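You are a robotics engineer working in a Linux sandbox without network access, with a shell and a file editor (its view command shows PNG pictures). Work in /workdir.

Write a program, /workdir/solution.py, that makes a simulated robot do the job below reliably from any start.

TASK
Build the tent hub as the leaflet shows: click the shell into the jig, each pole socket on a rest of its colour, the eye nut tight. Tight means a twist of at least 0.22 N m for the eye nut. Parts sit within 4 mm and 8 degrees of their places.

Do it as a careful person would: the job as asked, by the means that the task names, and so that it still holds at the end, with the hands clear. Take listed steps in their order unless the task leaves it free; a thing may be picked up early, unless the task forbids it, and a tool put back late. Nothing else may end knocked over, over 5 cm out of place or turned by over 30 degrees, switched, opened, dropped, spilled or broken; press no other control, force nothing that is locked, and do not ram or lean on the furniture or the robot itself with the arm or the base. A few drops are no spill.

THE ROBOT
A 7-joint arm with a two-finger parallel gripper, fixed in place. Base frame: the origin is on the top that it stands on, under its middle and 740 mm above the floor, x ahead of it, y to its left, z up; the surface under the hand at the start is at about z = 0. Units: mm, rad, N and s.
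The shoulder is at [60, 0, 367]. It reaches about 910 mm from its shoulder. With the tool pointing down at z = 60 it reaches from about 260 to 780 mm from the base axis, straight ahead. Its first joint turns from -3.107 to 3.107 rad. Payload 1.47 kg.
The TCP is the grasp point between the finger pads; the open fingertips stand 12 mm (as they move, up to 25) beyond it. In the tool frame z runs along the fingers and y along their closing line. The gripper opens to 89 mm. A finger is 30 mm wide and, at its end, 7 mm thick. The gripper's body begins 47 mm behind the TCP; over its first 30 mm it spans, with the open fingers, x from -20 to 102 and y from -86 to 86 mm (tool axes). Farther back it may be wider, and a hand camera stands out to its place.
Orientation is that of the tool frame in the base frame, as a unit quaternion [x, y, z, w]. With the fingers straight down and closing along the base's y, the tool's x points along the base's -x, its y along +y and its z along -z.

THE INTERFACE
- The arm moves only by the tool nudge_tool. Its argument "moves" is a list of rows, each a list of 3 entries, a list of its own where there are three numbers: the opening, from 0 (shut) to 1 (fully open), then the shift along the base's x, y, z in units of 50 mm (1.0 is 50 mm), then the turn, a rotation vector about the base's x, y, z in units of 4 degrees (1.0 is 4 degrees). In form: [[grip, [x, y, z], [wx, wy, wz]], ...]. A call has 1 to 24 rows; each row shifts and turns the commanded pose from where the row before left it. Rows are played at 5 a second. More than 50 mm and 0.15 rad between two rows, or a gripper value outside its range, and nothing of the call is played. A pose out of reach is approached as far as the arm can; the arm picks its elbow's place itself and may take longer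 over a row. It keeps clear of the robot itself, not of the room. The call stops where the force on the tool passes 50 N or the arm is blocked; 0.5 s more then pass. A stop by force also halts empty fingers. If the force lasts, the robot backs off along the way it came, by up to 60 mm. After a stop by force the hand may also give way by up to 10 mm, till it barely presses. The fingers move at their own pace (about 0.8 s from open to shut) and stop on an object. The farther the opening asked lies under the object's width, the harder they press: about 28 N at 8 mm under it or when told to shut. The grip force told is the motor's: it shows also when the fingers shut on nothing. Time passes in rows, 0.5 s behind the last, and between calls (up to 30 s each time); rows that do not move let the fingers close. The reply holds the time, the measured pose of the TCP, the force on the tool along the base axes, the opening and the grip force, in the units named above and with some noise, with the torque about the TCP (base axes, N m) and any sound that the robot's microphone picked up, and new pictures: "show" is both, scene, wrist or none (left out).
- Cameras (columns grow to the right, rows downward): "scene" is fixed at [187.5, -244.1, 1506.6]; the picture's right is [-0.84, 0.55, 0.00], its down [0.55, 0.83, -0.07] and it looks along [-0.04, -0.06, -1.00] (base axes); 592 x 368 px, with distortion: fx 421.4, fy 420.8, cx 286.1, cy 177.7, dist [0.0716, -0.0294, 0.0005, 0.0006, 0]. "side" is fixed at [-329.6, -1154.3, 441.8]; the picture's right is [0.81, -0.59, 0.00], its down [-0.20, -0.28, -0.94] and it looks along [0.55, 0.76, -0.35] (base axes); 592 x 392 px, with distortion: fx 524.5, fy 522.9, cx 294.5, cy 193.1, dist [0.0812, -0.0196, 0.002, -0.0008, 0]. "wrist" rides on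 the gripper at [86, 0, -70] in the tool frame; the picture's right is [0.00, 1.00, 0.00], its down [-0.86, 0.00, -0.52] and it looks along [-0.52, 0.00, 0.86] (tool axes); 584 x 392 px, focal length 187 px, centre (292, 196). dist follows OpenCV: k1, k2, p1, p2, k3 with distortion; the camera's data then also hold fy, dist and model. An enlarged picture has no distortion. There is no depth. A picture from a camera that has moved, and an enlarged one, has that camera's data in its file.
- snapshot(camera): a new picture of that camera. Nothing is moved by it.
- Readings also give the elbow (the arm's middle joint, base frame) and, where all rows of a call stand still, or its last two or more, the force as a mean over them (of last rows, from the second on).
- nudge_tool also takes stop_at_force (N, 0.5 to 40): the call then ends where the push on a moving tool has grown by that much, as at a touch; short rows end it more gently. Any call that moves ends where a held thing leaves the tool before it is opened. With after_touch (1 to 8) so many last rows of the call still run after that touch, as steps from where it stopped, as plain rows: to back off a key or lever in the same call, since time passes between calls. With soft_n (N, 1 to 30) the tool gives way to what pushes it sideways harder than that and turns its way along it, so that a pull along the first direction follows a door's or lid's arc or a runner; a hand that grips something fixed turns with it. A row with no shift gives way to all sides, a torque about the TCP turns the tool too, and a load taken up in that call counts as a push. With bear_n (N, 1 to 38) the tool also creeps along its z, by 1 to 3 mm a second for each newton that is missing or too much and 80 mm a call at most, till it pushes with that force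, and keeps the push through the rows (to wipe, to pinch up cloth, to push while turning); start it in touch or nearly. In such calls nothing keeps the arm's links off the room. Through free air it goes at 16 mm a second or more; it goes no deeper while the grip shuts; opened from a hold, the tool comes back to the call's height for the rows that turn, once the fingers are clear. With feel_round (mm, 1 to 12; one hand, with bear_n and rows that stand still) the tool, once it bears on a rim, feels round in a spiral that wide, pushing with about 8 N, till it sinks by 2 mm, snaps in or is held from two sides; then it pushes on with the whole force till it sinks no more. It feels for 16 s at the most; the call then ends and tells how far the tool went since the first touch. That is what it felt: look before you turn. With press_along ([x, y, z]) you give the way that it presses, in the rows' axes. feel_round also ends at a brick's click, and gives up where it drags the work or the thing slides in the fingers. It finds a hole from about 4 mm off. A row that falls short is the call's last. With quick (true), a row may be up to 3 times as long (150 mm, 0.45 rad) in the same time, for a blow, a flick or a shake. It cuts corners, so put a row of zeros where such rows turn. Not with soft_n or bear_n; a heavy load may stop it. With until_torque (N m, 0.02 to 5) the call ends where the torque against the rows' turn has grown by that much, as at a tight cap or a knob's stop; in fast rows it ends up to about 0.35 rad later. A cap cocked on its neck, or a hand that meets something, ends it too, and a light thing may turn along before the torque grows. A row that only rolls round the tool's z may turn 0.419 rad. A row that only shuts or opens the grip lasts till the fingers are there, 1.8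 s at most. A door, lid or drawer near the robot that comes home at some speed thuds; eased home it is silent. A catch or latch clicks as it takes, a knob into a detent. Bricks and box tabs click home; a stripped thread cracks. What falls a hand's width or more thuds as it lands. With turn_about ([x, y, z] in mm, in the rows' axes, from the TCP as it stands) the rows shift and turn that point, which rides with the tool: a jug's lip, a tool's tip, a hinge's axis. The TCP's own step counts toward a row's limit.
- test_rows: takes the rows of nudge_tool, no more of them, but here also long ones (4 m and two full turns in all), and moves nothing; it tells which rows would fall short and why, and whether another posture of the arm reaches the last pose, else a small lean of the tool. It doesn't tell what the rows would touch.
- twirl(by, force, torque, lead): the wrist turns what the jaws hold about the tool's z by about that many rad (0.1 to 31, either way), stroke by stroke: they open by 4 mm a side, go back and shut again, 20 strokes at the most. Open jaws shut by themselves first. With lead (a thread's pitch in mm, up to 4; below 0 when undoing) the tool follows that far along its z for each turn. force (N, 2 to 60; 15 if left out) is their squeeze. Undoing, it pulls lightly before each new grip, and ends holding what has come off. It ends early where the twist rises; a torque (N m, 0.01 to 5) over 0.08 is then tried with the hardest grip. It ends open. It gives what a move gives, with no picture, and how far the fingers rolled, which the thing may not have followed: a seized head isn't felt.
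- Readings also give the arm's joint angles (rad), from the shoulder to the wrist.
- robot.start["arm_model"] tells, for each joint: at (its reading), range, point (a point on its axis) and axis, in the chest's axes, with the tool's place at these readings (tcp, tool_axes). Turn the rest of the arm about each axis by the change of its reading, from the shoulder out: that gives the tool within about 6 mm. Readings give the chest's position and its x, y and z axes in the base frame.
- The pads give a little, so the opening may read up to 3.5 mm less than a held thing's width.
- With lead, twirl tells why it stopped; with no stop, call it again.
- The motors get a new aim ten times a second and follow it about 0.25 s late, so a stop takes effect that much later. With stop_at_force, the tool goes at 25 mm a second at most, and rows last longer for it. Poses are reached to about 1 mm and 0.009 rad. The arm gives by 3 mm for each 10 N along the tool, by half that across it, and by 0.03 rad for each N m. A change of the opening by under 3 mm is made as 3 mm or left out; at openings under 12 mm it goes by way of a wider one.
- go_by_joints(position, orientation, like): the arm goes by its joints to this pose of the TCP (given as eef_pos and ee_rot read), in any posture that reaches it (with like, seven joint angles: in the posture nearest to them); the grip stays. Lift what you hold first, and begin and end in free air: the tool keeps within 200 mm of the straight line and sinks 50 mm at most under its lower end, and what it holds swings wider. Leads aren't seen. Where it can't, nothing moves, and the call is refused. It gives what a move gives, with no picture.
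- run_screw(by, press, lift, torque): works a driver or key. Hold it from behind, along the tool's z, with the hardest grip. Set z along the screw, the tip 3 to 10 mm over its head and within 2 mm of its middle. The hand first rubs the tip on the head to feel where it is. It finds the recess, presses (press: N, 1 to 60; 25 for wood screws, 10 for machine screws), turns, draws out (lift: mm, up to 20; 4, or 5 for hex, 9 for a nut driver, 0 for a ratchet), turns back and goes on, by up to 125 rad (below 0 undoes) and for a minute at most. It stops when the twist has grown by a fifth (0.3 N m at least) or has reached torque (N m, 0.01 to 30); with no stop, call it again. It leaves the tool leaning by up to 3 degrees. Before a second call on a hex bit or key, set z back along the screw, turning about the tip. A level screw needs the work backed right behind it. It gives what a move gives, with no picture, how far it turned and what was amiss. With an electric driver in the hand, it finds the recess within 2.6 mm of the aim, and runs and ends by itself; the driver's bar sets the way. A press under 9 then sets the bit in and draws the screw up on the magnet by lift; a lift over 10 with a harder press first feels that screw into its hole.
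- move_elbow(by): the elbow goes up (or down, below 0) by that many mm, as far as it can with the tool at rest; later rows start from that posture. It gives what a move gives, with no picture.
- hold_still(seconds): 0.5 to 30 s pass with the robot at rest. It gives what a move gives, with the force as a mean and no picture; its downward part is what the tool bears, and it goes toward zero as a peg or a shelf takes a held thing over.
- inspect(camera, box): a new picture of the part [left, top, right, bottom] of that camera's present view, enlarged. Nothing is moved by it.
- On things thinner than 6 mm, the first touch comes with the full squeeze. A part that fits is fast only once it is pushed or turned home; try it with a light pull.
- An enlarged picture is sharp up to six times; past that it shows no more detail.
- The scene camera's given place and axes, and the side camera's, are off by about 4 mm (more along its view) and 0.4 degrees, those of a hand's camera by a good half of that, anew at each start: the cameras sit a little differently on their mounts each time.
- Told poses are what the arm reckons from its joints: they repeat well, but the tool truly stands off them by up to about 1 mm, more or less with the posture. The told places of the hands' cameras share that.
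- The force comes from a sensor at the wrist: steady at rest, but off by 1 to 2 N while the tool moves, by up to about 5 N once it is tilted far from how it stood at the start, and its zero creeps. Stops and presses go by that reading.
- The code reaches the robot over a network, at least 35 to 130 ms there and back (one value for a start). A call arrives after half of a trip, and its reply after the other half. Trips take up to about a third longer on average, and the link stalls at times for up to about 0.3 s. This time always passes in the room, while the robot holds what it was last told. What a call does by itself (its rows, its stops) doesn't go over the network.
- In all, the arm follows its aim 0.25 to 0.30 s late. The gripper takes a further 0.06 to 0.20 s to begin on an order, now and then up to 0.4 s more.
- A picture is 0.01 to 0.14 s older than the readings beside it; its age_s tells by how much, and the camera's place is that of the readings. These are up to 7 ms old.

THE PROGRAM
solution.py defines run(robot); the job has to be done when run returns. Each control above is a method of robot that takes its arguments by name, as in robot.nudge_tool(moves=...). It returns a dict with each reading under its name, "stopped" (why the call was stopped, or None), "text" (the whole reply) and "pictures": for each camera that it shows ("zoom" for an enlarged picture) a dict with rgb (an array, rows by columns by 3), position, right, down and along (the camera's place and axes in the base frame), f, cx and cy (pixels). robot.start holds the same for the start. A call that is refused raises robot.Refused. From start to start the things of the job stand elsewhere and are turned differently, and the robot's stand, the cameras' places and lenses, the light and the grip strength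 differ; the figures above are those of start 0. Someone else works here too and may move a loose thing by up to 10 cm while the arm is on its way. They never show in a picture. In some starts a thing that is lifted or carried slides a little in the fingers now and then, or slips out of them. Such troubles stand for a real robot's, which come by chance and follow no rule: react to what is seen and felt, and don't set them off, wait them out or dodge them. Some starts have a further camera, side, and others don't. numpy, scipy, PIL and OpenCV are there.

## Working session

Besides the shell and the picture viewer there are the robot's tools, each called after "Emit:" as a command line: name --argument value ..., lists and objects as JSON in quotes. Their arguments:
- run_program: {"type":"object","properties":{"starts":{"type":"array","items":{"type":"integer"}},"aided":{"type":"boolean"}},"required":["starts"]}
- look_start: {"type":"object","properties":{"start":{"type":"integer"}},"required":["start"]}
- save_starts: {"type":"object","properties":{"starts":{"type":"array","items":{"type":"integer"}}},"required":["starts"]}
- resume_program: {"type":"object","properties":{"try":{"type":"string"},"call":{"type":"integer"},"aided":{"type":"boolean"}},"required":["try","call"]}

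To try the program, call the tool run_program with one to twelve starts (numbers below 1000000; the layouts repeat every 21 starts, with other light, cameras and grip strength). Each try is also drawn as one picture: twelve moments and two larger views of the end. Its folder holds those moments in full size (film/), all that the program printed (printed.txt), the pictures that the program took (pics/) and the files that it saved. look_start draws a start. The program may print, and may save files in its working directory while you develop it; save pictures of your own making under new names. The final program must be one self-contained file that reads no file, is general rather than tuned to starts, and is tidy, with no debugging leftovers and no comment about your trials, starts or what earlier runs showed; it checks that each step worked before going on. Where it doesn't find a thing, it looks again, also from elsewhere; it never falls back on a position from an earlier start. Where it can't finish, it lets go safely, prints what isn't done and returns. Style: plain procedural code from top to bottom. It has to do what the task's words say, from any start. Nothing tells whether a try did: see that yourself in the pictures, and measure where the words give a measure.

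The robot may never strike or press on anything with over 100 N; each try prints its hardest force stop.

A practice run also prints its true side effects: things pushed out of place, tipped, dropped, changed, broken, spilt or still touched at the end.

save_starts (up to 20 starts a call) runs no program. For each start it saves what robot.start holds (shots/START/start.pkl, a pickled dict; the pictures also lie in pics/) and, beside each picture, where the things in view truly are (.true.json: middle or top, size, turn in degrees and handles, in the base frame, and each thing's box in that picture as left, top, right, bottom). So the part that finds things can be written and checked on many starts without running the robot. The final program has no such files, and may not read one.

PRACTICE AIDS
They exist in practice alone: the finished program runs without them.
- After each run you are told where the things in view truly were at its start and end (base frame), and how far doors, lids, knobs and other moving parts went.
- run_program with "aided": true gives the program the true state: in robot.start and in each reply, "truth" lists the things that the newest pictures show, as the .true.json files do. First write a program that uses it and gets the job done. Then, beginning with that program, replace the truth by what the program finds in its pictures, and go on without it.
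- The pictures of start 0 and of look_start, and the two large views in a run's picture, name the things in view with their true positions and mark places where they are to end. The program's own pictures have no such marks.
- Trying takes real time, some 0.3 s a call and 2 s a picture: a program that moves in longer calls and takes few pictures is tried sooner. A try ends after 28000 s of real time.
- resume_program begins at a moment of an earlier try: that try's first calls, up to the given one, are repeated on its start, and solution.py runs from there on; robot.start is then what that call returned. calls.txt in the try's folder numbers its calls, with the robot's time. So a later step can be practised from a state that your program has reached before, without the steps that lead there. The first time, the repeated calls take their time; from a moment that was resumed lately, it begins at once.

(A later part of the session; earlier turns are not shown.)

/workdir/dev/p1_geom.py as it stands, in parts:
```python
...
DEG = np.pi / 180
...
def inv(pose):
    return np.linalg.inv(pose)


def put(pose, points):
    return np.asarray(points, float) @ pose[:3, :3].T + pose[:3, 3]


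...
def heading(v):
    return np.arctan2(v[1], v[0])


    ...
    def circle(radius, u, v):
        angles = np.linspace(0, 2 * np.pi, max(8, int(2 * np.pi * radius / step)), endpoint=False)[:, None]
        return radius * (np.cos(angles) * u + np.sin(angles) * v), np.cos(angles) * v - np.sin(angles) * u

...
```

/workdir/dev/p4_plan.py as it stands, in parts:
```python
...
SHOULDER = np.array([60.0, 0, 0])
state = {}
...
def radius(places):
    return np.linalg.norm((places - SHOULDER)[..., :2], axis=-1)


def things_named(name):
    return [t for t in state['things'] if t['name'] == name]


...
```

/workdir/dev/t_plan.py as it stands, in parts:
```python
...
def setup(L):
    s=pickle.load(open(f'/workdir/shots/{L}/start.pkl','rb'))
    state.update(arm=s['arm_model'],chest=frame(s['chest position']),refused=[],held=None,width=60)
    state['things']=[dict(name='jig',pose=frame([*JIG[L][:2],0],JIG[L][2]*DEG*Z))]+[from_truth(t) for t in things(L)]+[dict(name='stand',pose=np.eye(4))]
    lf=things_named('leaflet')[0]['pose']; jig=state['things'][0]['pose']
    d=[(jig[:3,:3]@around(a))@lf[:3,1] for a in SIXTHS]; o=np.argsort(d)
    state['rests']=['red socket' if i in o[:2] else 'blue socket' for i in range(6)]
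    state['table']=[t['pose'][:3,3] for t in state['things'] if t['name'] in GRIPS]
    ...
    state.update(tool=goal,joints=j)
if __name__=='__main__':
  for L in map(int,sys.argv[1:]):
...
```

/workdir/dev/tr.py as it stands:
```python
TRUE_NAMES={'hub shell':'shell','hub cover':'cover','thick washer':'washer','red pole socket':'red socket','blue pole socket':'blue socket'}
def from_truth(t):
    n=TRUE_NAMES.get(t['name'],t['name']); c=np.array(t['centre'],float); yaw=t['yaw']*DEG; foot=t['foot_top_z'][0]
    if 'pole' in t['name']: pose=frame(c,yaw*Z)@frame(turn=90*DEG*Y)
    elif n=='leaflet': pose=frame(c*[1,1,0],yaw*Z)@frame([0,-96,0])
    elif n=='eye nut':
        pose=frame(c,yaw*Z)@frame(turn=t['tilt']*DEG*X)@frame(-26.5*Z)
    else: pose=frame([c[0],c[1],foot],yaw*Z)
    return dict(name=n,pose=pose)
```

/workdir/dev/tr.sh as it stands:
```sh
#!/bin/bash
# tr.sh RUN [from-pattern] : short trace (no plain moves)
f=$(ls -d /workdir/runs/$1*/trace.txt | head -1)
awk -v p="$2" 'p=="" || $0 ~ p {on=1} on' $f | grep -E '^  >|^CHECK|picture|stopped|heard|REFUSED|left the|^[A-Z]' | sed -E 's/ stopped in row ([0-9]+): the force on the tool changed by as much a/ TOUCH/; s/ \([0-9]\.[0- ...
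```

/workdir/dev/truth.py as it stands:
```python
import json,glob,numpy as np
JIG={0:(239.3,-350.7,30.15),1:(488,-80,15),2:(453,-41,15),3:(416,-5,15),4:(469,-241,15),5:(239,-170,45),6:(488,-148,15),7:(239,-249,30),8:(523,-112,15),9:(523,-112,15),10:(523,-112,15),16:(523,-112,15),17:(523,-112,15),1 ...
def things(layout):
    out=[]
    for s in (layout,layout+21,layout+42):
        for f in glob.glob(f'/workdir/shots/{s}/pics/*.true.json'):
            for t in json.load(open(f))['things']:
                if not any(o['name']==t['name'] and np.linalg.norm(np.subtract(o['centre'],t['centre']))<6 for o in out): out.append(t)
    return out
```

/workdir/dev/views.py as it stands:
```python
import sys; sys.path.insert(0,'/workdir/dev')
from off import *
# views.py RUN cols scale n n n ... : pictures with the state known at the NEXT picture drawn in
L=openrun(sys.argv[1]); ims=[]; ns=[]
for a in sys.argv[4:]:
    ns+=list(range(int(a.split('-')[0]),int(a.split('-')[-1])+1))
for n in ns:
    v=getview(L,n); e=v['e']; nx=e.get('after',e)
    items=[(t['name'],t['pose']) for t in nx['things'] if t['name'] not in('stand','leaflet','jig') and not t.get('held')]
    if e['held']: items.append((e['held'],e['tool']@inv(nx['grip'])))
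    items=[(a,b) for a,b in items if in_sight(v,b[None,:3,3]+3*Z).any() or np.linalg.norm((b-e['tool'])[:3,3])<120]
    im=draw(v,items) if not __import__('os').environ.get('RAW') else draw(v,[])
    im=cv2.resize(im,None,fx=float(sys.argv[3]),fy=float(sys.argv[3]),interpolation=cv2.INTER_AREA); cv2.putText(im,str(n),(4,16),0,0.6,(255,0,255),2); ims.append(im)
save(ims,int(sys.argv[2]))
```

```bash
cd /workdir; W=170 dev/tr.sh 026_start0 "handle washer" | head -60
```

```text
CHECKPOINT handle washer call 242
  > plan_pick washer seat cost 3.6 [ 220.6 -550.2   26.4] tilt 0.0 yaw 10.1 op 41.8
[p61]   > refit washer q 0.63 [ 220.6 -549.7   -0. ] tilt 0.2 yaw 0.4 moved [ 0.   0.5 -0. ]
  > plan_pick washer seat cost 3.7 [ 220.6 -549.7   26.4] tilt 0.0 yaw 10.4 op 41.8
  > pick washer seat True
[p62]   > examine_held washer True [-0.1  0.2 27.4] change [-0.   0.2 -0. ] turn [ 0. -0. -0.] q [0.65 0.67 0.41]
255 nudge 10 {'stop_at_force': 4} t440 [ 240.7 -350.8   80.9] F [-0.1, -0.1, 0.8] T 0.0 w 29.6 28.1  stopped in row 10: the force on the tool changed by as much  
  > set_down left -0.0 part [ 239.9 -351.5   53.7] tilt 0.2 yaw 15.4 target [ 239.5 -351.5   53.7] tilt 0.0 yaw 15.2
[p63]   > in_place washer True q 0.65 off [ 0.4 -0.1 -0. ] turn [-0.   0.1 -0. ]
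  > plan_pick eye nut stand cost inf False op None
  > plan_pick eye nut shift cost 4.2 [ 375.8 -514.8   25.8] tilt 0.1 yaw -103.1 op 50.8
CHECKPOINT handle eye nut call 258
  > plan_pick eye nut shift cost 4.2 [ 375.8 -514.8   25.8] tilt 0.1 yaw -103.1 op 50.8
[p64]   > refit eye nut q 0.61 [ 369.2 -545.3   15. ] tilt 76.0 yaw 78.3 moved [ 0.4 -0.2  0.1]
  > plan_pick eye nut shift cost 4.5 [ 375.5 -514.8   25.8] tilt 0.0 yaw -101.7 op 50.8
266 nudge 4  t458 [ 376.2 -514.3   60.5] F [0.1, -0.5, 0.4] T 0.01 w 1.1 2.9  stopped in row 4: the held thing left the tool; the commande 
  > pick eye nut shift True
[p65]   > adopt eye nut [ 370.2 -524.    14.9] tilt 76.1 yaw 93.2 best left: []
  > adopt  best left: []
  > survey missing []
  > plan_pick eye nut stand cost 9.4 [ 368.4 -490.5   30.3] tilt 32.0 yaw 93.3 op 50.8
CHECKPOINT handle eye nut call 269
  > plan_pick eye nut stand cost 9.4 [ 368.4 -490.5   30.3] tilt 32.0 yaw 93.3 op 50.8
[p66]   > refit eye nut q 0.55 [ 370.1 -523.3   14.9] tilt 76.1 yaw 92.8 moved [-0.1  0.7 -0. ]
  > plan_pick eye nut stand cost 9.5 [ 368.6 -489.8   30.3] tilt 32.0 yaw 92.8 op 50.8
  > pick eye nut stand True
[p67]   > examine_held eye nut True [-20.3   0.1  31.1] change [-0.1  0.1 -0.1] turn [ 0. -0. -0.] q [0.54 0.63 0.6 ]
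286 nudge 7 {'stop_at_force': 4} t493 [  25.1 -541.1   36. ] F [0.3, -0.5, 0.6] T 0.01 w 38.8 28.2  TOUCH 
  > set_down left 0.5 part [  40.6 -538.9    3. ] tilt 12.3 yaw 100.1 target [  40.5 -537.8    2.5] tilt 12.0 yaw 100.0
  > plan_pick eye nut seat cost 2.1 [  51.  -536.9   51.3] tilt 12.3 yaw -80.0 op 20
CHECKPOINT handle eye nut call 288
  > plan_pick eye nut seat cost 2.1 [  51.  -536.9   51.3] tilt 12.3 yaw -80.0 op 20
[p68]   > refit eye nut q 0.25 [  39.8 -539.4    3. ] tilt 12.3 yaw 100.8 moved [-0.8 -0.5  0. ]
  > pick eye nut seat False
[p69]   > adopt  best left: [(-0.2, 'eye nut', array([ 239., -462.,   15.])), (-0.2, 'eye nut', array([  12., -555.,   15.]))]
[p70]   > adopt  best left: [(-0.18, 'eye nut', array([  13., -548.,   15.])), (-0.2, 'eye nut', array([ 239., -462.,   15.]))]
[p71]   > adopt  best left: [(-0.18, 'eye nut', array([  13., -548.,   15.])), (-0.2, 'eye nut', array([ 130., -354.,   15.]))]
[p72]   > adopt  best left: [(-0.18, 'eye nut', array([  13., -548.,   15.])), (-0.2, 'eye nut', array([ 130., -354.,   15.]))]
[p73]   > adopt  best left: [(-0.12, 'eye nut', array([  11., -520.,   15.])), (-0.18, 'eye nut', array([  13., -548.,   15.]))]
[p74]   > adopt  best left: [(-0.12, 'eye nut', array([  11., -520.,   15.])), (-0.18, 'eye nut', array([  13., -548.,   15.]))]
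[p75]   > adopt  best left: [(-0.11, 'eye nut', array([-273., -655.,   15.])), (-0.11, 'eye nut', array([  10., -521.,   15.]))]
[p76]   > adopt  best left: [(-0.09, 'eye nut', array([   9., -544.,   15.])), (-0.11, 'eye nut', array([-273., -655.,   15.]))]
[p77]   > adopt  best left: [(-0.09, 'eye nut', array([   9., -544.,   15.])), (-0.11, 'eye nut', array([-273., -655.,   15.]))]
[p78]   > adopt  best left: [(-0.09, 'eye nut', array([   9., -544.,   15.])), (-0.1, 'eye nut', array([   9., -544.,   15.]))]
[p79]   > adopt  best left: [(-0.09, 'eye nut', array([   9., -544.,   15.])), (-0.1, 'eye nut', array([   9., -544.,   15.]))]
[p80]   > adopt  best left: [(-0.09, 'eye nut', array([   9., -544.,   15.])), (-0.1, 'eye nut', array([   9., -544.,   15.]))]
[p81]   > adopt  best left: [(-0.09, 'eye nut', array([   9., -544.,   15.])), (-0.1, 'eye nut', array([   9., -544.,   15.]))]
[p82]   > adopt  best left: [(-0.09, 'eye nut', array([   9., -544.,   15.])), (-0.1, 'eye nut', array([   9., -544.,   15.]))]
[p83]   > adopt  best left: [(-0.09, 'eye nut', array([   9., -544.,   15.])), (-0.1, 'eye nut', array([   9., -544.,   15.]))]
[p84]   > adopt  best left: [(-0.09, 'eye nut', array([   9., -544.,   15.])), (-0.1, 'eye nut', array([   9., -544.,   15.]))]
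[p85]   > adopt  best left: [(-0.09, 'eye nut', array([   9., -544.,   15.])), (-0.1, 'eye nut', array([   9., -544.,   15.]))]
[p86]   > adopt  best left: [(-0.09, 'eye nut', array([   9., -544.,   15.])), (-0.1, 'eye nut', array([   9., -544.,   15.]))]
[p87]   > adopt  best left: [(-0.09, 'eye nut', array([   9., -544.,   15.])), (-0.1, 'eye nut', array([   9., -544.,   15.]))]
[p88]   > adopt  best left: [(-0.09, 'eye nut', array([   9., -544.,   15.])), (-0.1, 'eye nut', array([   9., -544.,   15.]))]
[p89]   > adopt  best left: [(-0.09, 'eye nut', array([   9., -544.,   15.])), (-0.1, 'eye nut', array([   9., -544.,   15.]))]
[p90]   > adopt  best left: [(-0.09, 'eye nut', array([   9., -544.,   15.])), (-0.1, 'eye nut', array([   9., -544.,   15.]))]
[p91]   > adopt  best left: [(-0.09, 'eye nut', array([   9., -544.,   15.])), (-0.1, 'eye nut', array([   9., -544.,   15.]))]
[p92]   > adopt  best left: [(-0.09, 'eye nut', array([   9., -544.,   15.])), (-0.1, 'eye nut', array([   9., -544.,   15.]))]
[p93]   > adopt  best left: [(-0.09, 'eye nut', array([   9., -544.,   15.])), (-0.1, 'eye nut', array([   9., -544.,   15.]))]
[p94]   > adopt  best left: [(-0.09, 'eye nut', array([   9., -544.,   15.])), (-0.1, 'eye nut', array([   9., -544.,   15.]))]
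```

```bash
cd /workdir; for s in 3 6 12; do echo == $s; W=190 dev/tr.sh 026_start$s | grep -v "plan_pick\|refit\|TOUCH\|force on the tool ch" | awk '/adopt  best left/ {n++; if (n>4) next} !/adopt  best/ {n=0} {print}' | head -${N:-110} | cut -c1-190; done | head -130
```

```text
== 3
[p0] [p1] [p2] [p3] [p4] [p5] [p6] [p7]   > learn_room jig [417.6  -8.1  -0. ] tilt 0.0 yaw 15.5 fix [-3.2  2.  -1.3] ['blue socket', 'blue socket', 'blue socket', 'red socket', 'red socket'
[p8] [p9]   > adopt blue socket [411.3 198.    9. ] tilt 89.8 yaw -97.3 | shell [ 559.  -148.1    0.1] tilt 0.3 yaw 48.4 | washer [ 491.3 -280.2   -0.1] tilt 0.2 yaw -0.1 | eye nut [ 335.4 -
[p10]   > adopt red socket [382.3 338.9   8.9] tilt 89.9 yaw -110.8 best left: [(-0.2, 'cover', array([ 560., -150.,    0.])), (-0.21, 'red socket', array([319., -40.,  21.]))]
[p11]   > adopt  best left: [(-0.19, 'cover', array([ 560., -150.,    0.])), (-0.2, 'cover', array([ 560., -150.,    0.]))]
[p12]   > adopt cover [ 741.5 -268.8    0. ] tilt 0.1 yaw 0.0 best left: [(-0.21, 'red socket', array([319., -40.,  21.])), (-0.24, 'red socket', array([ 365., -103.,   21.]))]
[p13]   > adopt  best left: [(-0.21, 'red socket', array([319., -40.,  21.])), (-0.24, 'red socket', array([ 365., -103.,   21.]))]
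[p14]   > adopt buffer ring [ 688.1 -382.8   -0.1] tilt 0.3 yaw 0.0 best left: [(-0.21, 'red socket', array([319., -40.,  21.])), (-0.24, 'red socket', array([ 365., -103.,   21.]))]
[p15]   > adopt red socket [ 243.3 -133.4    9. ] tilt 89.6 yaw 97.5 | blue socket [248.8 156.8  17. ] tilt 90.0 yaw -35.1 | blue socket [275.4 272.5   9. ] tilt 89.6 yaw 149.2 best left: [(
[p16]   > adopt  best left: [(-0.24, 'blue socket', array([445.,  90.,  21.])), (-0.26, 'blue socket', array([361.,  82.,  21.]))]
[p17]   > adopt  best left: [(-0.24, 'blue socket', array([445.,  90.,  21.])), (-0.26, 'blue socket', array([361.,  82.,  21.]))]
[p18]   > adopt  best left: [(-0.24, 'blue socket', array([445.,  90.,  21.])), (-0.26, 'blue socket', array([361.,  82.,  21.]))]
[p19]   > adopt  best left: [(-0.09, 'blue socket', array([ 51., 288.,   9.])), (-0.19, 'blue socket', array([ 72., 312.,   9.]))]
[p23]   > adopt blue socket [ 72.6 312.6   9. ] tilt 89.8 yaw -131.6 best left: []
  > adopt  best left: []
  > survey missing [] (32.9s)
CHECKPOINT handle shell call 35
  > pick shell seat True
[p25]   > examine_held shell True [-0.1 -0.  58.7] change [ 0.  -0.   0.1] turn [-0. -0.  0.] q [0.49 0.56 0.57]
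  > set_down left 5.9 part [417.9  -8.5  10.1] tilt 0.1 yaw 75.3 target [417.6  -8.1   4.2] tilt 0.0 yaw 75.5
49 nudge 2 {'bear_n': 8, 'feel_round': 3, 'press_along': array([ 0,  0, -1])} t110 [417.2  -9.6  66. ] F [-0.2, 0.1, 0.6] T -0.01 w 14.0 27.8  stopped in row 2: it sank and bears again, or i
[p26]   > examine_held shell True [-0.1 -0.  58.7] change [-0.  0.  0.] turn [-0.  0.  0.] q [0.49 0.56 0.57]
  > set_down left 5.3 part [418.2  -8.8   9.5] tilt 0.2 yaw 75.6 target [417.6  -8.1   4.2] tilt 0.0 yaw 75.5
58 nudge 13 {'stop_at_force': 28} t140 [417.3  -8.3  58.4] F [-4.3, -3.8, 24.2] T 0.01 w 13.6 27.8   heard: snap
[p27]   > in_place shell True q 0.59 off [ 0.1  0.  -0. ] turn [-0.   0.   0.4]
CHECKPOINT handle buffer ring call 63
  > pick buffer ring seat True
[p29]   > examine_held buffer ring True [-2.1 -0.1 36.3] change [ 0.1 -0.1  0.1] turn [-0. -0. -0.] q [0.7  0.71 0.71]
  > set_down left -2.8 part [418.   -8.1  23.9] tilt 0.1 yaw 15.6 target [418.1  -8.4  26.7] tilt 0.0 yaw 15.5
[p30]   > in_place buffer ring True q 0.75 off [-0.6  0.2 -0. ] turn [0.  0.2 0. ]
CHECKPOINT handle red socket call 83
  > pick red socket seat True
[p32]   > examine_held red socket True [ 5.1 -0.  18.5] change [ 0. -0.  0.] turn [ 0.   0.  -0.3] q [0.59 0.62 0.61]
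  > set_down left 1.1 part [352.  -26.1  27.1] tilt 88.6 yaw -164.7 target [351.6 -26.9  26. ] tilt 88.5 yaw -164.5
[p33]   > in_place red socket True q 0.47 off [-0.1  0.   0. ] turn [-0.1  0.3  0. ]
CHECKPOINT handle red socket call 103
  > pick red socket seat True
[p35]   > examine_held red socket True [ 5.1  0.  18.1] change [-0.  0. -0.] turn [-0.  -0.1 -0.2] q [0.53 0.58 0.61]
  > set_down left 1.1 part [400.4 -75.1  27.1] tilt 88.5 yaw -104.4 target [400.8 -75.2  26. ] tilt 88.5 yaw -104.5
[p36]   > in_place red socket True q 0.50 off [-1.1 -1.1  0.1] turn [-0.4  0.1  0.3]
CHECKPOINT handle blue socket call 121
  > pick blue socket seat True
[p38]   > examine_held blue socket True [ 5.3 -0.  18.1] change [ 0.1 -0.   0. ] turn [ 0.   0.  -0.2] q [0.56 0.58 0.56]
  > set_down left 0.9 part [369.7  40.1  26.9] tilt 88.6 yaw 135.4 target [368.9  39.9  26. ] tilt 88.5 yaw 135.5
[p39]   > in_place blue socket True q 0.44 off [ 0.8 -0.9  0. ] turn [0.2 0.2 0.2]
CHECKPOINT handle blue socket call 139
  > pick blue socket seat True
[p41]   > examine_held blue socket True [ 5.1 -0.  18.3] change [-0. -0. -0.] turn [ 0.  -0.1 -0.2] q [0.56 0.63 0.63]
  > set_down left 2.1 part [435.2  57.9  28. ] tilt 88.7 yaw 75.2 target [435.4  58.4  26. ] tilt 88.5 yaw 75.5
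[p42]   > in_place blue socket True q 0.51 off [-0.4  0.1  0.1] turn [ 0.4 -0.1  0.1]
CHECKPOINT handle blue socket call 157
  > pick blue socket seat True
[p44]   > examine_held blue socket True [ 4.7 -0.  19. ] change [-0. -0. -0.] turn [ 0.  -0.  -0.3] q [0.59 0.64 0.49]
  > set_down left 1.0 part [467.  -57.1  27. ] tilt 88.6 yaw -44.3 target [467.3 -56.8  26. ] tilt 88.5 yaw -44.5
[p45]   > in_place blue socket True q 0.51 off [-0.2 -0.8  0. ] turn [-0.3 -0.3  0.4]
CHECKPOINT handle blue socket call 175
  > pick blue socket seat True
188 go_by   t353 [466.3  48.7 102. ] F [1.6, -2.1, 0.5] T -0.08 w 0.0 22.9 [ 0.12  0.48  0.01  2.09 -0.04  0.97  0.02] the held thing left the tool; the commanded pose is now the  stopped: t
[p48]   > adopt  best left: [(-0.2, 'blue socket', array([517.,  19.,  21.]))]
[p49]   > adopt  best left: [(-0.2, 'blue socket', array([517.,  19.,  21.])), (-0.2, 'blue socket', array([388.,  63.,  21.]))]
[p50]   > adopt  best left: [(-0.2, 'blue socket', array([517.,  19.,  21.])), (-0.2, 'blue socket', array([388.,  63.,  21.]))]
[p51]   > adopt  best left: [(-0.2, 'blue socket', array([517.,  19.,  21.])), (-0.2, 'blue socket', array([388.,  63.,  21.]))]
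  > adopt blue socket [421.5  46.6  21. ] tilt 89.9 yaw 157.8 best left: []
  > survey missing [] (43.3s)
CHECKPOINT handle blue socket call 238
  > plan_push blue socket None
[p82]   > adopt  best left: [(-0.22, 'blue socket', array([383.,  65.,  21.]))]
[p83]   > adopt  best left: [(-0.22, 'blue socket', array([383.,  65.,  21.]))]
[p84]   > adopt  best left: [(-0.16, 'blue socket', array([519.,  22.,  21.])), (-0.22, 'blue socket', array([383.,  65.,  21.]))]
[p85]   > adopt  best left: [(-0.16, 'blue socket', array([519.,  22.,  21.])), (-0.22, 'blue socket', array([416.,  46.,  21.]))]
  > survey missing ['blue socket'] (43.4s)
[p116]   > adopt  best left: []
[p117]   > adopt  best left: [(-0.31, 'blue socket', array([445., 116.,   9.]))]
[p118]   > adopt  best left: [(-0.31, 'blue socket', array([445., 116.,   9.]))]
[p119]   > adopt  best left: [(-0.31, 'blue socket', array([445., 116.,   9.]))]
  > survey missing ['blue socket'] (40.5s)
[p146]   > adopt  best left: []
[p147]   > adopt  best left: [(-0.36, 'blue socket', array([442., 116.,   9.]))]
[p148]   > adopt  best left: [(-0.36, 'blue socket', array([442., 116.,   9.]))]
[p149]   > adopt  best left: [(-0.36, 'blue socket', array([442., 116.,   9.]))]
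  > survey missing ['blue socket'] (32.3s)
[p176]   > adopt  best left: []
[p177]   > adopt  best left: [(-0.31, 'blue socket', array([445., 115.,   9.]))]
[p178]   > adopt  best left: [(-0.31, 'blue socket', array([445., 115.,   9.]))]
[p179]   > adopt  best left: [(-0.31, 'blue socket', array([445., 115.,   9.]))]
  > adopt blue socket [421.8  46.6  21. ] tilt 90.0 yaw 158.3 best left: []
  > survey missing [] (31.8s)
CHECKPOINT handle blue socket call 402
  > plan_push blue socket None
[p206]   > adopt  best left: []
[p207]   > adopt  best left: []
[p208]   > adopt  best left: [(-0.04, 'blue socket', array([404.,  54.,  21.])), (-0.07, 'blue socket', array([433.,  42.,  21.]))]
[p209]   > adopt  best left: [(-0.04, 'blue socket', array([404.,  54.,  21.])), (-0.07, 'blue socket', array([433.,  42.,  21.]))]
  > adopt blue socket [403.6  53.8  21. ] tilt 89.9 yaw -22.5 best left: []
  > survey missing [] (32.3s)
CHECKPOINT handle blue socket call 452
  > plan_push blue socket None
[p240]   > adopt  best left: [(-0.19, 'blue socket', array([381.,  67.,  21.]))]
[p241]   > adopt  best left: [(-0.19, 'blue socket', array([381.,  67.,  21.])), (-0.22, 'blue socket', array([415.,  46.,  21.]))]
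[p242]   > adopt  best left: [(-0.18, 'blue socket', array([519.,  21.,  21.])), (-0.19, 'blue socket', array([381.,  67.,  21.]))]
[p243]   > adopt  best left: [(-0.18, 'blue socket', array([519.,  21.,  21.])), (-0.19, 'blue socket', array([381.,  67.,  21.]))]
  > adopt blue socket [421.7  46.5  21. ] tilt 90.0 yaw 157.6 best left: []
  > survey missing [] (33.3s)
CHECKPOINT handle blue socket call 502
  > plan_push blue socket None
[p274]   > adopt  best left: [(-0.2, 'blue socket', array([384.,  65.,  21.]))]
[p275]   > adopt  best left: [(-0.2, 'blue socket', array([384.,  65.,  21.]))]
[p276]   > adopt  best left: [(-0.18, 'blue socket', array([519.,  23.,  21.])), (-0.2, 'blue socket', array([384.,  65.,  21.]))]
[p277]   > adopt  best left: [(-0.18, 'blue socket', array([519.,  23.,  21.])), (-0.2, 'blue socket', array([384.,  65.,  21.]))]
  > survey missing ['blue socket'] (35.2s)
[p308]   > adopt  best left: []
== 6
[p0] [p1]   > route NONE
[p2] [p3] [p4] [p5] [p6] [p7]   > learn_room jig [ 487.6 -148.8    0. ] tilt 0.0 yaw 15.4 fix [-0.9 -1.   5. ] ['blue socket', 'blue socket', 'blue socket', 'red socket', 'red socket', 'blue
[p8] [p9]   > adopt blue socket [480.5  47.1   8.9] tilt 89.6 yaw -46.1 | buffer ring [ 339.4 -246.5   -0.1] tilt 0.1 yaw 0.0 | eye nut [ 435.1 -332.4   14.9] tilt 76.1 yaw -80.4 best left: 
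[p10]   > adopt  best left: [(-0.07, 'washer', array([ 489., -148.,   12.])), (-0.19, 'red socket', array([ 388., -180.,   21.]))]
[p11]   > adopt  best left: [(-0.07, 'washer', array([ 489., -148.,   12.])), (-0.18, 'red socket', array([ 462., -251.,   21.]))]
[p12]   > adopt washer [ 667.6 -414.9   -0.1] tilt 0.3 yaw 0.1 | shell [ 681.7 -229.3    0. ] tilt 0.2 yaw 14.4 | cover [ 742.  -477.2    0. ] tilt 0.2 yaw -0.0 best left: [(-0.18, 'red sock
[p13]   > adopt  best left: [(-0.18, 'red socket', array([ 462., -251.,   21.])), (-0.18, 'red socket', array([ 386., -175.,   21.]))]
[p14]   > adopt  best left: [(-0.18, 'red socket', array([ 462., -251.,   21.])), (-0.18, 'red socket', array([ 386., -175.,   21.]))]
[p15]   > adopt blue socket [357.7 171.2   9.1] tilt 89.5 yaw 145.1 | blue socket [ 246.5 -198.7    9. ] tilt 89.8 yaw -159.8 | red socket [321.    3.4  17. ] tilt 90.0 yaw 45.1 | red socket
[p16]   > adopt  best left: [(-0.29, 'blue socket', array([536., -55.,  21.])), (-0.3, 'blue socket', array([536., -55.,  21.]))]
[p17]   > adopt  best left: [(-0.29, 'blue socket', array([536., -55.,  21.])), (-0.3, 'blue socket', array([536., -55.,  21.]))]
[p18]   > adopt  best left: [(-0.29, 'blue socket', array([536., -55.,  21.])), (-0.3, 'blue socket', array([536., -55.,  21.]))]
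[p19]   > adopt  best left: [(-0.29, 'blue socket', array([536., -55.,  21.])), (-0.3, 'blue socket', array([536., -55.,  21.]))]
  > survey missing ['blue socket'] (49.0s)
CHECKPOINT handle shell call 54
  > pick shell seat False
[p40]   > adopt  best left: [(-0.17, 'shell', array([ 762., -243.,    0.])), (-0.21, 'shell', array([ 718., -242.,    0.]))]
[p41]   > adopt shell [ 761.1 -242.4    0. ] tilt 0.2 yaw 16.1 best left: [(-0.27, 'blue socket', array([ 589., -120.,   21.])), (-0.27, 'blue socket', array([ 593., -133.,   21.]))]
```

```bash
cd /workdir; for s in 6 12; do echo == $s; W=190 dev/tr.sh 026_start$s | grep -v "plan_pick\|refit\|TOUCH\|force on the tool ch\|adopt  best\|CHECKP\|examine_held" | head -${N:-42} | cut -c1-150; done; python3 dev/views.py 026_start6 4 0.6 15-22 ; cp pics/a.png pics/b.png;  python3 dev/views.py 026_start3 3 0.8 47-52
```

```text
== 6
[p0] [p1]   > route NONE
[p2] [p3] [p4] [p5] [p6] [p7]   > learn_room jig [ 487.6 -148.8    0. ] tilt 0.0 yaw 15.4 fix [-0.9 -1.   5. ] ['blue socket', 'blue socket', 'blue so
[p8] [p9]   > adopt blue socket [480.5  47.1   8.9] tilt 89.6 yaw -46.1 | buffer ring [ 339.4 -246.5   -0.1] tilt 0.1 yaw 0.0 | eye nut [ 435.1 -332.4
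[p12]   > adopt washer [ 667.6 -414.9   -0.1] tilt 0.3 yaw 0.1 | shell [ 681.7 -229.3    0. ] tilt 0.2 yaw 14.4 | cover [ 742.  -477.2    0. ] tilt 0.
[p15]   > adopt blue socket [357.7 171.2   9.1] tilt 89.5 yaw 145.1 | blue socket [ 246.5 -198.7    9. ] tilt 89.8 yaw -159.8 | red socket [321.    3.
  > survey missing ['blue socket'] (49.0s)
  > pick shell seat False
[p41]   > adopt shell [ 761.1 -242.4    0. ] tilt 0.2 yaw 16.1 best left: [(-0.27, 'blue socket', array([ 589., -120.,   21.])), (-0.27, 'blue socket'
  > survey missing ['blue socket'] (31.8s)
  > pick shell seat True
  > set_down left 1.9 part [ 488.5 -149.1    6.1] tilt 0.1 yaw 15.2 target [ 487.6 -148.8    4.2] tilt 0.0 yaw 15.4
123 nudge 13 {'stop_at_force': 28} t229 [ 486.8 -147.6   63.7] F [-7.7, 3.6, 23.4] T 0.01 w 13.6 28.5   heard: snap
[p76]   > in_place shell True q 0.58 off [-0. -0.  0.] turn [ 0.   0.1 -0.1]
  > pick buffer ring seat True
  > set_down left 22.4 part [ 487.7 -149.    49.1] tilt 0.2 yaw 45.2 target [ 488.1 -148.9   26.7] tilt 0.0 yaw 45.4
[p79]   > in_place buffer ring True q 0.76 off [-0.4  0.2 -0. ] turn [-0.2  0.  -0. ]
  > pick red socket seat True
  > set_down left 1.3 part [ 470.4 -215.4   27.3] tilt 88.5 yaw -104.5 target [ 470.7 -215.7   26. ] tilt 88.5 yaw -104.6
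[p82]   > in_place red socket True q 0.52 off [-0.2  0.6 -0.1] turn [-0.5  0.1  0.1]
  > pick red socket seat False
  > pick red socket seat True
  > set_down left 1.4 part [ 421.9 -167.3   27.4] tilt 88.4 yaw -164.6 target [ 421.6 -167.2   26. ] tilt 88.5 yaw -164.6
[p86]   > in_place red socket True q 0.55 off [ 0.5 -0.1 -0.1] turn [-0.2  0.7  0.2]
  > pick blue socket seat True
  > set_down left 1.7 part [ 439.2 -100.    27.7] tilt 88.4 yaw 135.2 target [ 439.  -100.4   26. ] tilt 88.5 yaw 135.4
[p89]   > in_place blue socket True q 0.48 off [-0.5  0.9  0. ] turn [0.3 0.3 0. ]
  > pick blue socket seat True
  > set_down left 1.5 part [ 537.3 -197.6   27.5] tilt 88.4 yaw -44.5 target [ 537.2 -197.4   26. ] tilt 88.5 yaw -44.6
[p92]   > in_place blue socket True q 0.55 off [-0.7 -0.4 -0. ] turn [-0.3 -0.3  0.5]
  > pick blue socket seat True
  > set_down left 1.3 part [505.9 -82.3  27.3] tilt 88.7 yaw 75.5 target [505.5 -82.1  26. ] tilt 88.5 yaw 75.4
[p95]   > in_place blue socket True q 0.44 off [0.4 0.1 0. ] turn [ 0.3 -0.1  0.1]
  > survey missing ['blue socket'] (41.3s)
  > survey missing ['blue socket'] (41.1s)
  > survey missing ['blue socket'] (32.7s)
  > survey missing ['blue socket'] (30.7s)
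  > survey missing ['blue socket'] (31.5s)
  > survey missing ['blue socket'] (31.4s)
  > survey missing ['blue socket'] (31.5s)
  > survey missing ['blue socket'] (32.7s)
  > survey missing ['blue socket'] (34.4s)
  > survey missing ['blue socket'] (35.9s)
== 12
[p0] [p1] [p2] [p3] [p4] [p5] [p6] [p7]   > learn_room jig [ 451.7 -113.8    0. ] tilt 0.0 yaw 15.0 fix [-0.7  0.6 -1.1] ['blue socket', 'blue socket'
[p8] [p9]   > adopt blue socket [ 287.7 -258.8    8.9] tilt 89.8 yaw -5.2 | red socket [412.4 119.7   9. ] tilt 89.9 yaw 150.2 | cover [ 460.7 -340.2 
[p11]   > adopt eye nut [ 535.7 -453.    15. ] tilt 76.0 yaw 163.8 best left: [(-0.09, 'washer', array([ 453., -114.,   12.])), (-0.16, 'blue socket',
[p12]   > adopt shell [ 638.4 -267.1   -0. ] tilt 0.2 yaw 43.5 | washer [ 723.1 -310.8   -0.1] tilt 0.4 yaw -1.0 best left: [(-0.16, 'blue socket', ar
[p15]   > adopt blue socket [ 302.3 -110.6    9. ] tilt 90.0 yaw 91.5 | red socket [302.5 221.7   9. ] tilt 89.3 yaw 152.3 | blue socket [235.9 -15.7 
[p23]   > adopt buffer ring [ 802.1 -361.    -0. ] tilt 0.2 yaw -0.2 best left: [(-0.19, 'blue socket', array([480., -13.,  21.])), (-0.21, 'blue sock
  > survey missing ['blue socket'] (51.0s)
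  > pick shell seat True
  > set_down left 2.1 part [ 452.6 -113.8    6.3] tilt 0.2 yaw 75.0 target [ 451.7 -113.8    4.2] tilt 0.0 yaw 75.0
68 nudge 13 {'stop_at_force': 28} t137 [ 454.  -112.2   63.8] F [-6.9, 2.7, 24.0] T 0.03 w 14.1 28.0   heard: snap
[p41]   > in_place shell True q 0.56 off [ 0.1 -0.1 -0. ] turn [ 0.   0.  -0.1]
  > pick buffer ring seat True
  > set_down left -2.9 part [ 452.1 -113.8   23.8] tilt 0.2 yaw 15.0 target [ 452.4 -113.5   26.7] tilt 0.0 yaw 15.0
[p44]   > in_place buffer ring True q 0.79 off [-0.9 -0.3  0. ] turn [0. 0. 0.]
  > pick red socket seat True
  > set_down left 1.6 part [ 386.  -131.7   27.6] tilt 88.4 yaw -165.2 target [ 385.8 -131.4   26. ] tilt 88.5 yaw -165.0
[p47]   > in_place red socket True q 0.42 off [-0.2 -0.3  0. ] turn [-0.1  0.2 -0.2]
  > pick red socket seat True
  > set_down left 0.8 part [ 434.1 -180.5   26.8] tilt 88.7 yaw -105.3 target [ 434.6 -180.1   26. ] tilt 88.5 yaw -105.0
[p50]   > in_place red socket True q 0.47 off [-0.2 -0.4  0. ] turn [-0.4  0.1 -0.4]
  > pick blue socket seat True
  > set_down left 1.0 part [519.7 -96.3  27. ] tilt 88.6 yaw 14.9 target [519.1 -95.6  26. ] tilt 88.5 yaw 15.0
[p53]   > in_place blue socket True q 0.57 off [-1.2 -0.5 -0. ] turn [ 0.1 -0.4  0. ]
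  > pick blue socket seat True
  > set_down left 1.5 part [403.5 -65.3  27.5] tilt 88.4 yaw 134.8 target [403.6 -64.7  26. ] tilt 88.5 yaw 135.0
[p56]   > in_place blue socket True q 0.41 off [-0.3 -0.3  0. ] turn [ 0.2  0.2 -0.3]
  > pick blue socket seat True
  > set_down left 1.1 part [ 501.3 -162.8   27.1] tilt 88.5 yaw -45.0 target [ 501.2 -162.3   26. ] tilt 88.5 yaw -45.0
[p59]   > in_place blue socket True q 0.61 off [ 0.3 -0.   0. ] turn [-0.6 -0.6  0.1]
  > survey missing ['blue socket'] (40.2s)
  > survey missing ['blue socket'] (39.7s)
  > survey missing ['blue socket'] (39.6s)
  > survey missing ['blue socket'] (37.8s)
  > survey missing ['blue socket'] (30.0s)
  > survey missing ['blue socket'] (29.5s)
  > survey missing ['blue socket'] (30.8s)
  > survey missing ['blue socket'] (30.6s)
  > survey missing ['blue socket'] (30.1s)
  > survey missing ['blue socket'] (31.9s)
  > survey missing ['blue socket'] (33.7s)
  > survey missing ['blue socket'] (34.2s)
  > survey missing ['blue socket'] (34.3s)
```

View /workdir/pics/b.png

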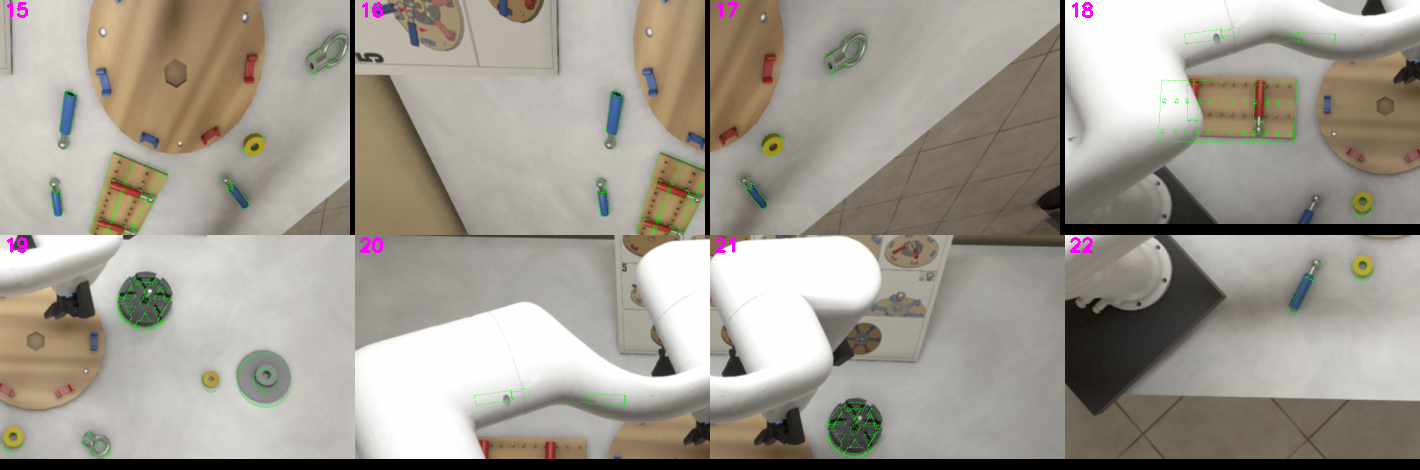

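View /workdir/pics/a.png

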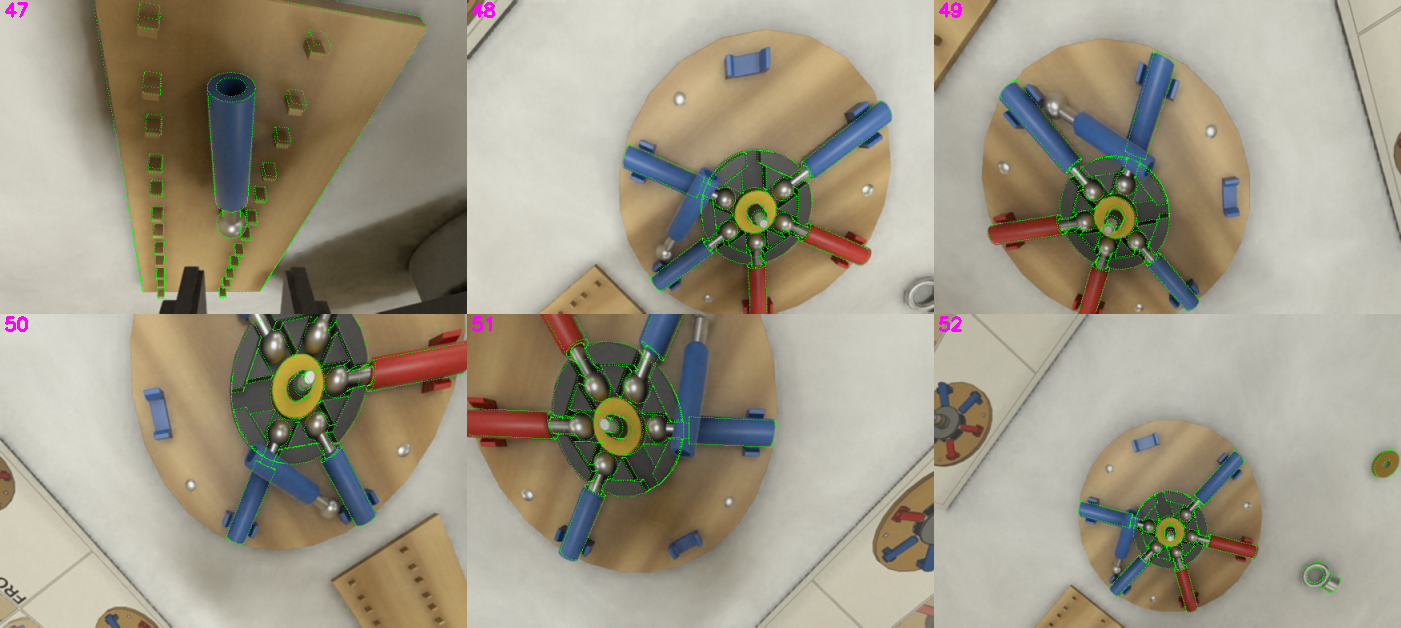

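```bash
cd /workdir; cat > /tmp/where.py <<'EOF'
import sys; sys.argv=['x']
exec(open('/workdir/dev/t_plan.py').read().split("if __name__")[0])
im=np.full((700,1500,3),255,np.uint8); im2=np.full((900,1000,3),255,np.uint8)
col={'red socket':(0,0,255),'blue socket':(255,0,0),'shell':(0,0,0),'cover':(128,128,128),'washer':(0,140,200),'buffer ring':(0,220,220),'eye nut':(0,160,0)}
for L in range(20):
    setup(L); jig=things_named('jig')[0]['pose'][:3,3]; lf=things_named('leaflet')[0]['pose'].copy(); d=put(inv(lf),jig); lf[:3,3]=jig
    b=put(inv(lf),np.zeros(3)); cv2.drawMarker(im,(int(750+b[0]),int(250-b[1])),(255,0,255))
    print(L,'jig in leaflet',d.round(),'base',b.round(),len([t for t in state['things'] if t['name'] in col]),end=' | ')
    for t in state['things']:
        if t['name'] in col:
            p=put(inv(lf),t['pose'][:3,3]); cv2.circle(im,(int(750+p[0]),int(250-p[1])),5,col[t['name']],-1)
            q=t['pose'][:3,3]; a=np.angle(np.exp(1j*(heading(q-SHOULDER)-heading(jig-SHOULDER))))/DEG
            cv2.circle(im2,(int(500-3*a),int(radius(q))),5,col[t['name']],-1)
cv2.circle(im,(750,250),124,(0,0,0))
for a in range(-150,151,30): cv2.putText(im2,str(a),(500-3*a-10,20),0,0.5,(0,0,0))
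for r in range(100,900,100): cv2.putText(im2,str(r),(0,r),0,0.5,(0,0,0))
cv2.imwrite('pics/a.png',cv2.resize(np.hstack([cv2.copyMakeBorder(im,0,200,0,0,0),im2]),None,fx=0.6,fy=0.6,interpolation=cv2.INTER_AREA))
EOF
python3 /tmp/where.py
```

```text
0 jig in leaflet [ -45. -187.    0.] base [-351. -239.    0.] 11 | 1 jig in leaflet [ -23. -184.    0.] base [-407. -281.    0.] 11 | 2 jig in leaflet [   4. -191.    0.] base [-305. -337.    0.] 11 | 3 jig in leaflet [  -3. -219.    0.] base [-277. -311.    0.] 11 | 4 jig in leaflet [ -55. -215.    0.] base [496. 179.   0.] 11 | 5 jig in leaflet [  26. -214.    0.] base [  28. -292.    0.] 11 | 6 jig in leaflet [ -99. -215.    0.] base [-445. -248.    0.] 11 | 7 jig in leaflet [  53. -202.    0.] base [-245. -243.    0.] 11 | 8 jig in leaflet [  10. -200.    0.] base [-473. -250.    0.] 11 | 9 jig in leaflet [ -24. -223.    0.] base [-454. -283.    0.] 11 | 10 jig in leaflet [  40. -196.    0.] base [-464. -267.    0.] 11 | 11 jig in leaflet [   4. -230.    0.] base [-345. -295.    0.] 11 | 12 jig in leaflet [ -88. -199.    0.] base [-424. -190.    0.] 11 | 13 jig in leaflet [ -84. -173.    0.] base [-494. -205.    0.] 11 | 14 jig in leaflet [-117. -126.    0.] base [-383. -244.    0.] 11 | 15 jig in leaflet [  80. -226.    0.] base [-246. -290.    0.] 11 | 16 jig in leaflet [  60. -198.    0.] base [-422. -329.    0.] 11 | 17 jig in leaflet [  28. -201.    0.] base [-459. -275.    0.] 11 | 18 jig in leaflet [   6. -209.    0.] base [-305. -285.    0.] 11 | 19 jig in leaflet [ -56. -200.    0.] base [-296. -248.    0.] 11 | 
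```

View /workdir/pics/a.png

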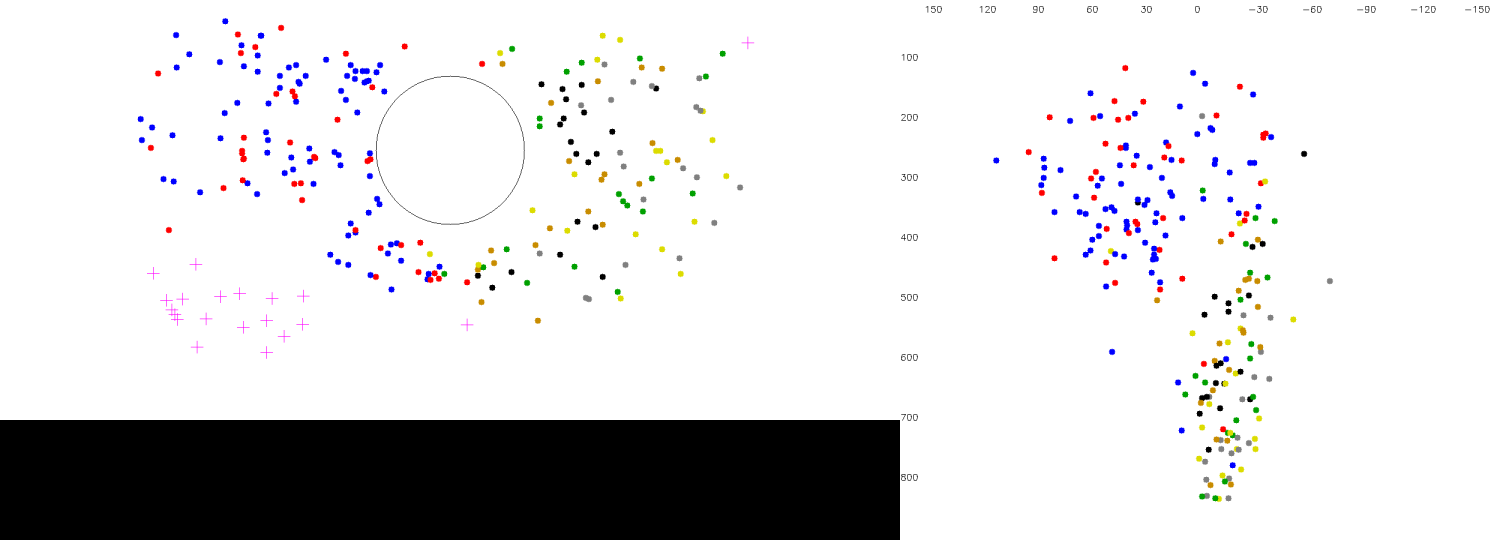

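```bash
cd /workdir; sed -n '/set_down left 5.9/,/in_place shell/p' runs/026_start3/trace.txt | cut -c1-260 | grep -v plan_; grep -B14 "pick red socket seat False" runs/026_start6/trace.txt | cut -c1-200; sed -n '/set_down left 22.4/,+3p' runs/026_start6/trace.txt | cut -c1-300;  grep -B6 -A1 "^266 " runs/026_start0/trace.txt | cut -c1-200
```

```text
  > set_down left 5.9 part [417.9  -8.5  10.1] tilt 0.1 yaw 75.3 target [417.6  -8.1   4.2] tilt 0.0 yaw 75.5 (0.0s)
49 nudge 2 {'bear_n': 8, 'feel_round': 3, 'press_along': array([ 0,  0, -1])} t110 [417.2  -9.6  66. ] F [-0.2, 0.1, 0.6] T -0.01 w 14.0 27.8  stopped in row 2: it sank and bears again, or is held from t mean force: [-0.45, -0.6, 6.25] | the tool went since th
50 nudge 6  t112 [416.6 -10.  120.3] F [0.1, -0.2, -1.4] T 0.01 w 14.0 27.9   
51 go_by   t113 [417.1  -7.7 121.2] F [0.1, -0.2, -1.4] T 0.01 w 14.0 27.7 [-0.05  0.09  0.02  2.66  0.01  0.39  1.09]  
52 picture 26 wrist zoom 2.6
  > examine_held shell True [-0.1 -0.  58.7] change [-0.  0.  0.] turn [-0.  0.  0.] q [0.49 0.56 0.57] (0.3s)
53 nudge 1  t114 [417.   -7.6 121.2] F [0.0, -0.2, -1.5] T 0.01 w 14.0 28.0   
54 nudge 5 {'stop_at_force': 8} t117 [416.5  -7.7  74.9] F [0.0, -0.1, -1.6] T 0.03 w 14.0 27.4   
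55 nudge 1  t118 [416.5  -7.7  74.9] F [0.1, -0.1, -1.3] T 0.02 w 14.0 28.3   
56 nudge 7 {'stop_at_force': 4} t119 [417.2  -8.8  68.3] F [0.7, -0.4, -1.7] T 0.02 w 14.0 27.7  stopped in row 6: the force on the tool changed by as much a 
  > set_down left 5.3 part [418.2  -8.8   9.5] tilt 0.2 yaw 75.6 target [417.6  -8.1   4.2] tilt 0.0 yaw 75.5 (0.0s)
57 nudge 2 {'bear_n': 8, 'feel_round': 3, 'press_along': array([ 0,  0, -1])} t137 [417.2  -8.2  64.7] F [2.0, -3.5, 6.7] T -0.01 w 13.6 27.6   mean force: [-1.0, 0.88, 6.4] | the tool went since the first touch: [-0.5, 0.4, -0.2]
58 nudge 13 {'stop_at_force': 28} t140 [417.3  -8.3  58.4] F [-4.3, -3.8, 24.2] T 0.01 w 13.6 27.8   heard: snap
59 nudge 5  t142 [417.2  -8.2  58.4] F [1.1, -4.3, 10.1] T 0.09 w 13.6 27.8   
60 nudge 1  t142 [417.2  -8.2  58.4] F [-1.1, -4.3, 15.6] T 0.11 w 13.6 27.8   
61 nudge 1  t144 [417.2  -8.2  58.3] F [0.2, -0.2, -0.3] T 0.02 w 22.0 0.0   mean force: [0.19, -0.24, -0.17]
62 nudge 5  t146 [413.3  -6.1 108.3] F [-0.1, -0.1, -0.5] T 0.01 w 22.0 0.1   
63 picture 27 wrist zoom 2.7
  > in_place shell True q 0.59 off [ 0.1  0.  -0. ] turn [-0.   0.   0.4] (0.1s)
165 nudge 1  t313 [ 468.9 -225.1  111.8] F [0.1, 0.1, 0.3] T 0.0 w 29.6 0.0   
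166 go_by   t315 [246.1  97.6 111.7] F [-0.4, -0.1, 0.3] T 0.01 w 29.6 0.0 [ 0.45 -0.07  0.1   2.85 -0.12  0.71 -0.13]  
167 nudge 1  t316 [246.8  98.   97.4] F [-0.3, 0.2, 0.8] T 0.02 w 29.6 0.0   
168 nudge 1  t317 [246.5  97.8  97.5] F [-0.4, -0.2, 0.3] T 0.01 w 29.6 0.1   mean force: [-0.41, -0.13, 0.49]
169 picture 83 wrist zoom 2.1
  > refit red socket q 0.55 [237.2  89.1  17. ] tilt 90.0 yaw 45.5 moved [ 0.1  0.9 -0. ] (0.4s)
  > refit socket rest q 0.43 [313.1  20.4   0. ] tilt 0.1 yaw -44.3 moved [ 31.3 -28.7   0. ] (0.7s)
  > plan_pick red socket seat cost 5.8 [242.4  94.5  37. ] tilt 7.0 yaw 45.5 op 29.8 (0.9s)
170 nudge 3  t320 [243.1  94.6  95. ] F [-0.3, -0.1, 0.5] T 0.0 w 29.6 0.1   
171 nudge 4 {'stop_at_force': 6} t322 [243.9  95.1  56.8] F [0.2, 0.1, 0.4] T 0.01 w 29.6 0.1   
172 nudge 7 {'stop_at_force': 5} t324 [243.2  94.9  36.9] F [-0.3, 0.3, 0.4] T 0.01 w 29.6 0.0   
173 nudge 1  t325 [243.2  94.9  37. ] F [-0.3, 0.1, -0.2] T 0.01 w 25.2 27.6   mean force: [-0.26, 0.24, 1.25]
174 nudge 1  t326 [243.1  94.8  36.8] F [-0.5, 0.2, 0.6] T 0.01 w 29.6 0.1   mean force: [-0.33, 0.15, 0.81]
175 nudge 2  t328 [243.   94.9  94.8] F [0.0, 0.4, 0.2] T 0.0 w 29.6 0.0   
  > pick red socket seat False (3.2s)
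  > set_down left 22.4 part [ 487.7 -149.    49.1] tilt 0.2 yaw 45.2 target [ 488.1 -148.9   26.7] tilt 0.0 yaw 45.4 (0.0s)
143 nudge 2 {'bear_n': 8, 'feel_round': 3, 'press_along': array([ 0,  0, -1])} t277 [ 487.8 -148.9   57.8] F [1.5, 2.8, 9.5] T -0.12 w 35.5 8.5   mean force: [0.48, -0.39, 7.13] | the tool went since the first touch: [-0.6, -0.1, 0.0]
144 nudge 1  t279 [ 487.8 -148.9   57.7] F [0.2, 0.0, 0.0] T 0.0 w 44.0 0.0   mean force: [0.02, 0.15, 0.21]
145 nudge 5  t280 [ 484.  -149.3  110.7] F [-0.1, -0.1, 0.3] T 0.0 w 44.0 0.1   
  > refit eye nut q 0.61 [ 369.2 -545.3   15. ] tilt 76.0 yaw 78.3 moved [ 0.4 -0.2  0.1] (0.4s)
  > plan_pick eye nut shift cost 4.5 [ 375.5 -514.8   25.8] tilt 0.0 yaw -101.7 op 50.8 (0.3s)
262 nudge 1  t451 [ 376.6 -514.4   84.1] F [-0.1, -0.3, 0.5] T 0.0 w 50.5 0.1   
263 nudge 4 {'stop_at_force': 6} t453 [ 376.7 -514.2   45.9] F [0.1, -0.3, 0.7] T 0.0 w 50.5 0.1   
264 nudge 7 {'stop_at_force': 5} t455 [ 376.4 -514.7   25.5] F [0.3, -0.2, 0.6] T -0.01 w 50.5 0.1   
265 nudge 1  t457 [ 376.5 -514.7   25.6] F [0.7, -0.2, 0.8] T -0.01 w 38.8 28.1   mean force: [0.37, -0.18, 0.76]
266 nudge 4  t458 [ 376.2 -514.3   60.5] F [0.1, -0.5, 0.4] T 0.01 w 1.1 2.9  stopped in row 4: the held thing left the tool; the commande 
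  > pick eye nut shift True (1.4s)
```

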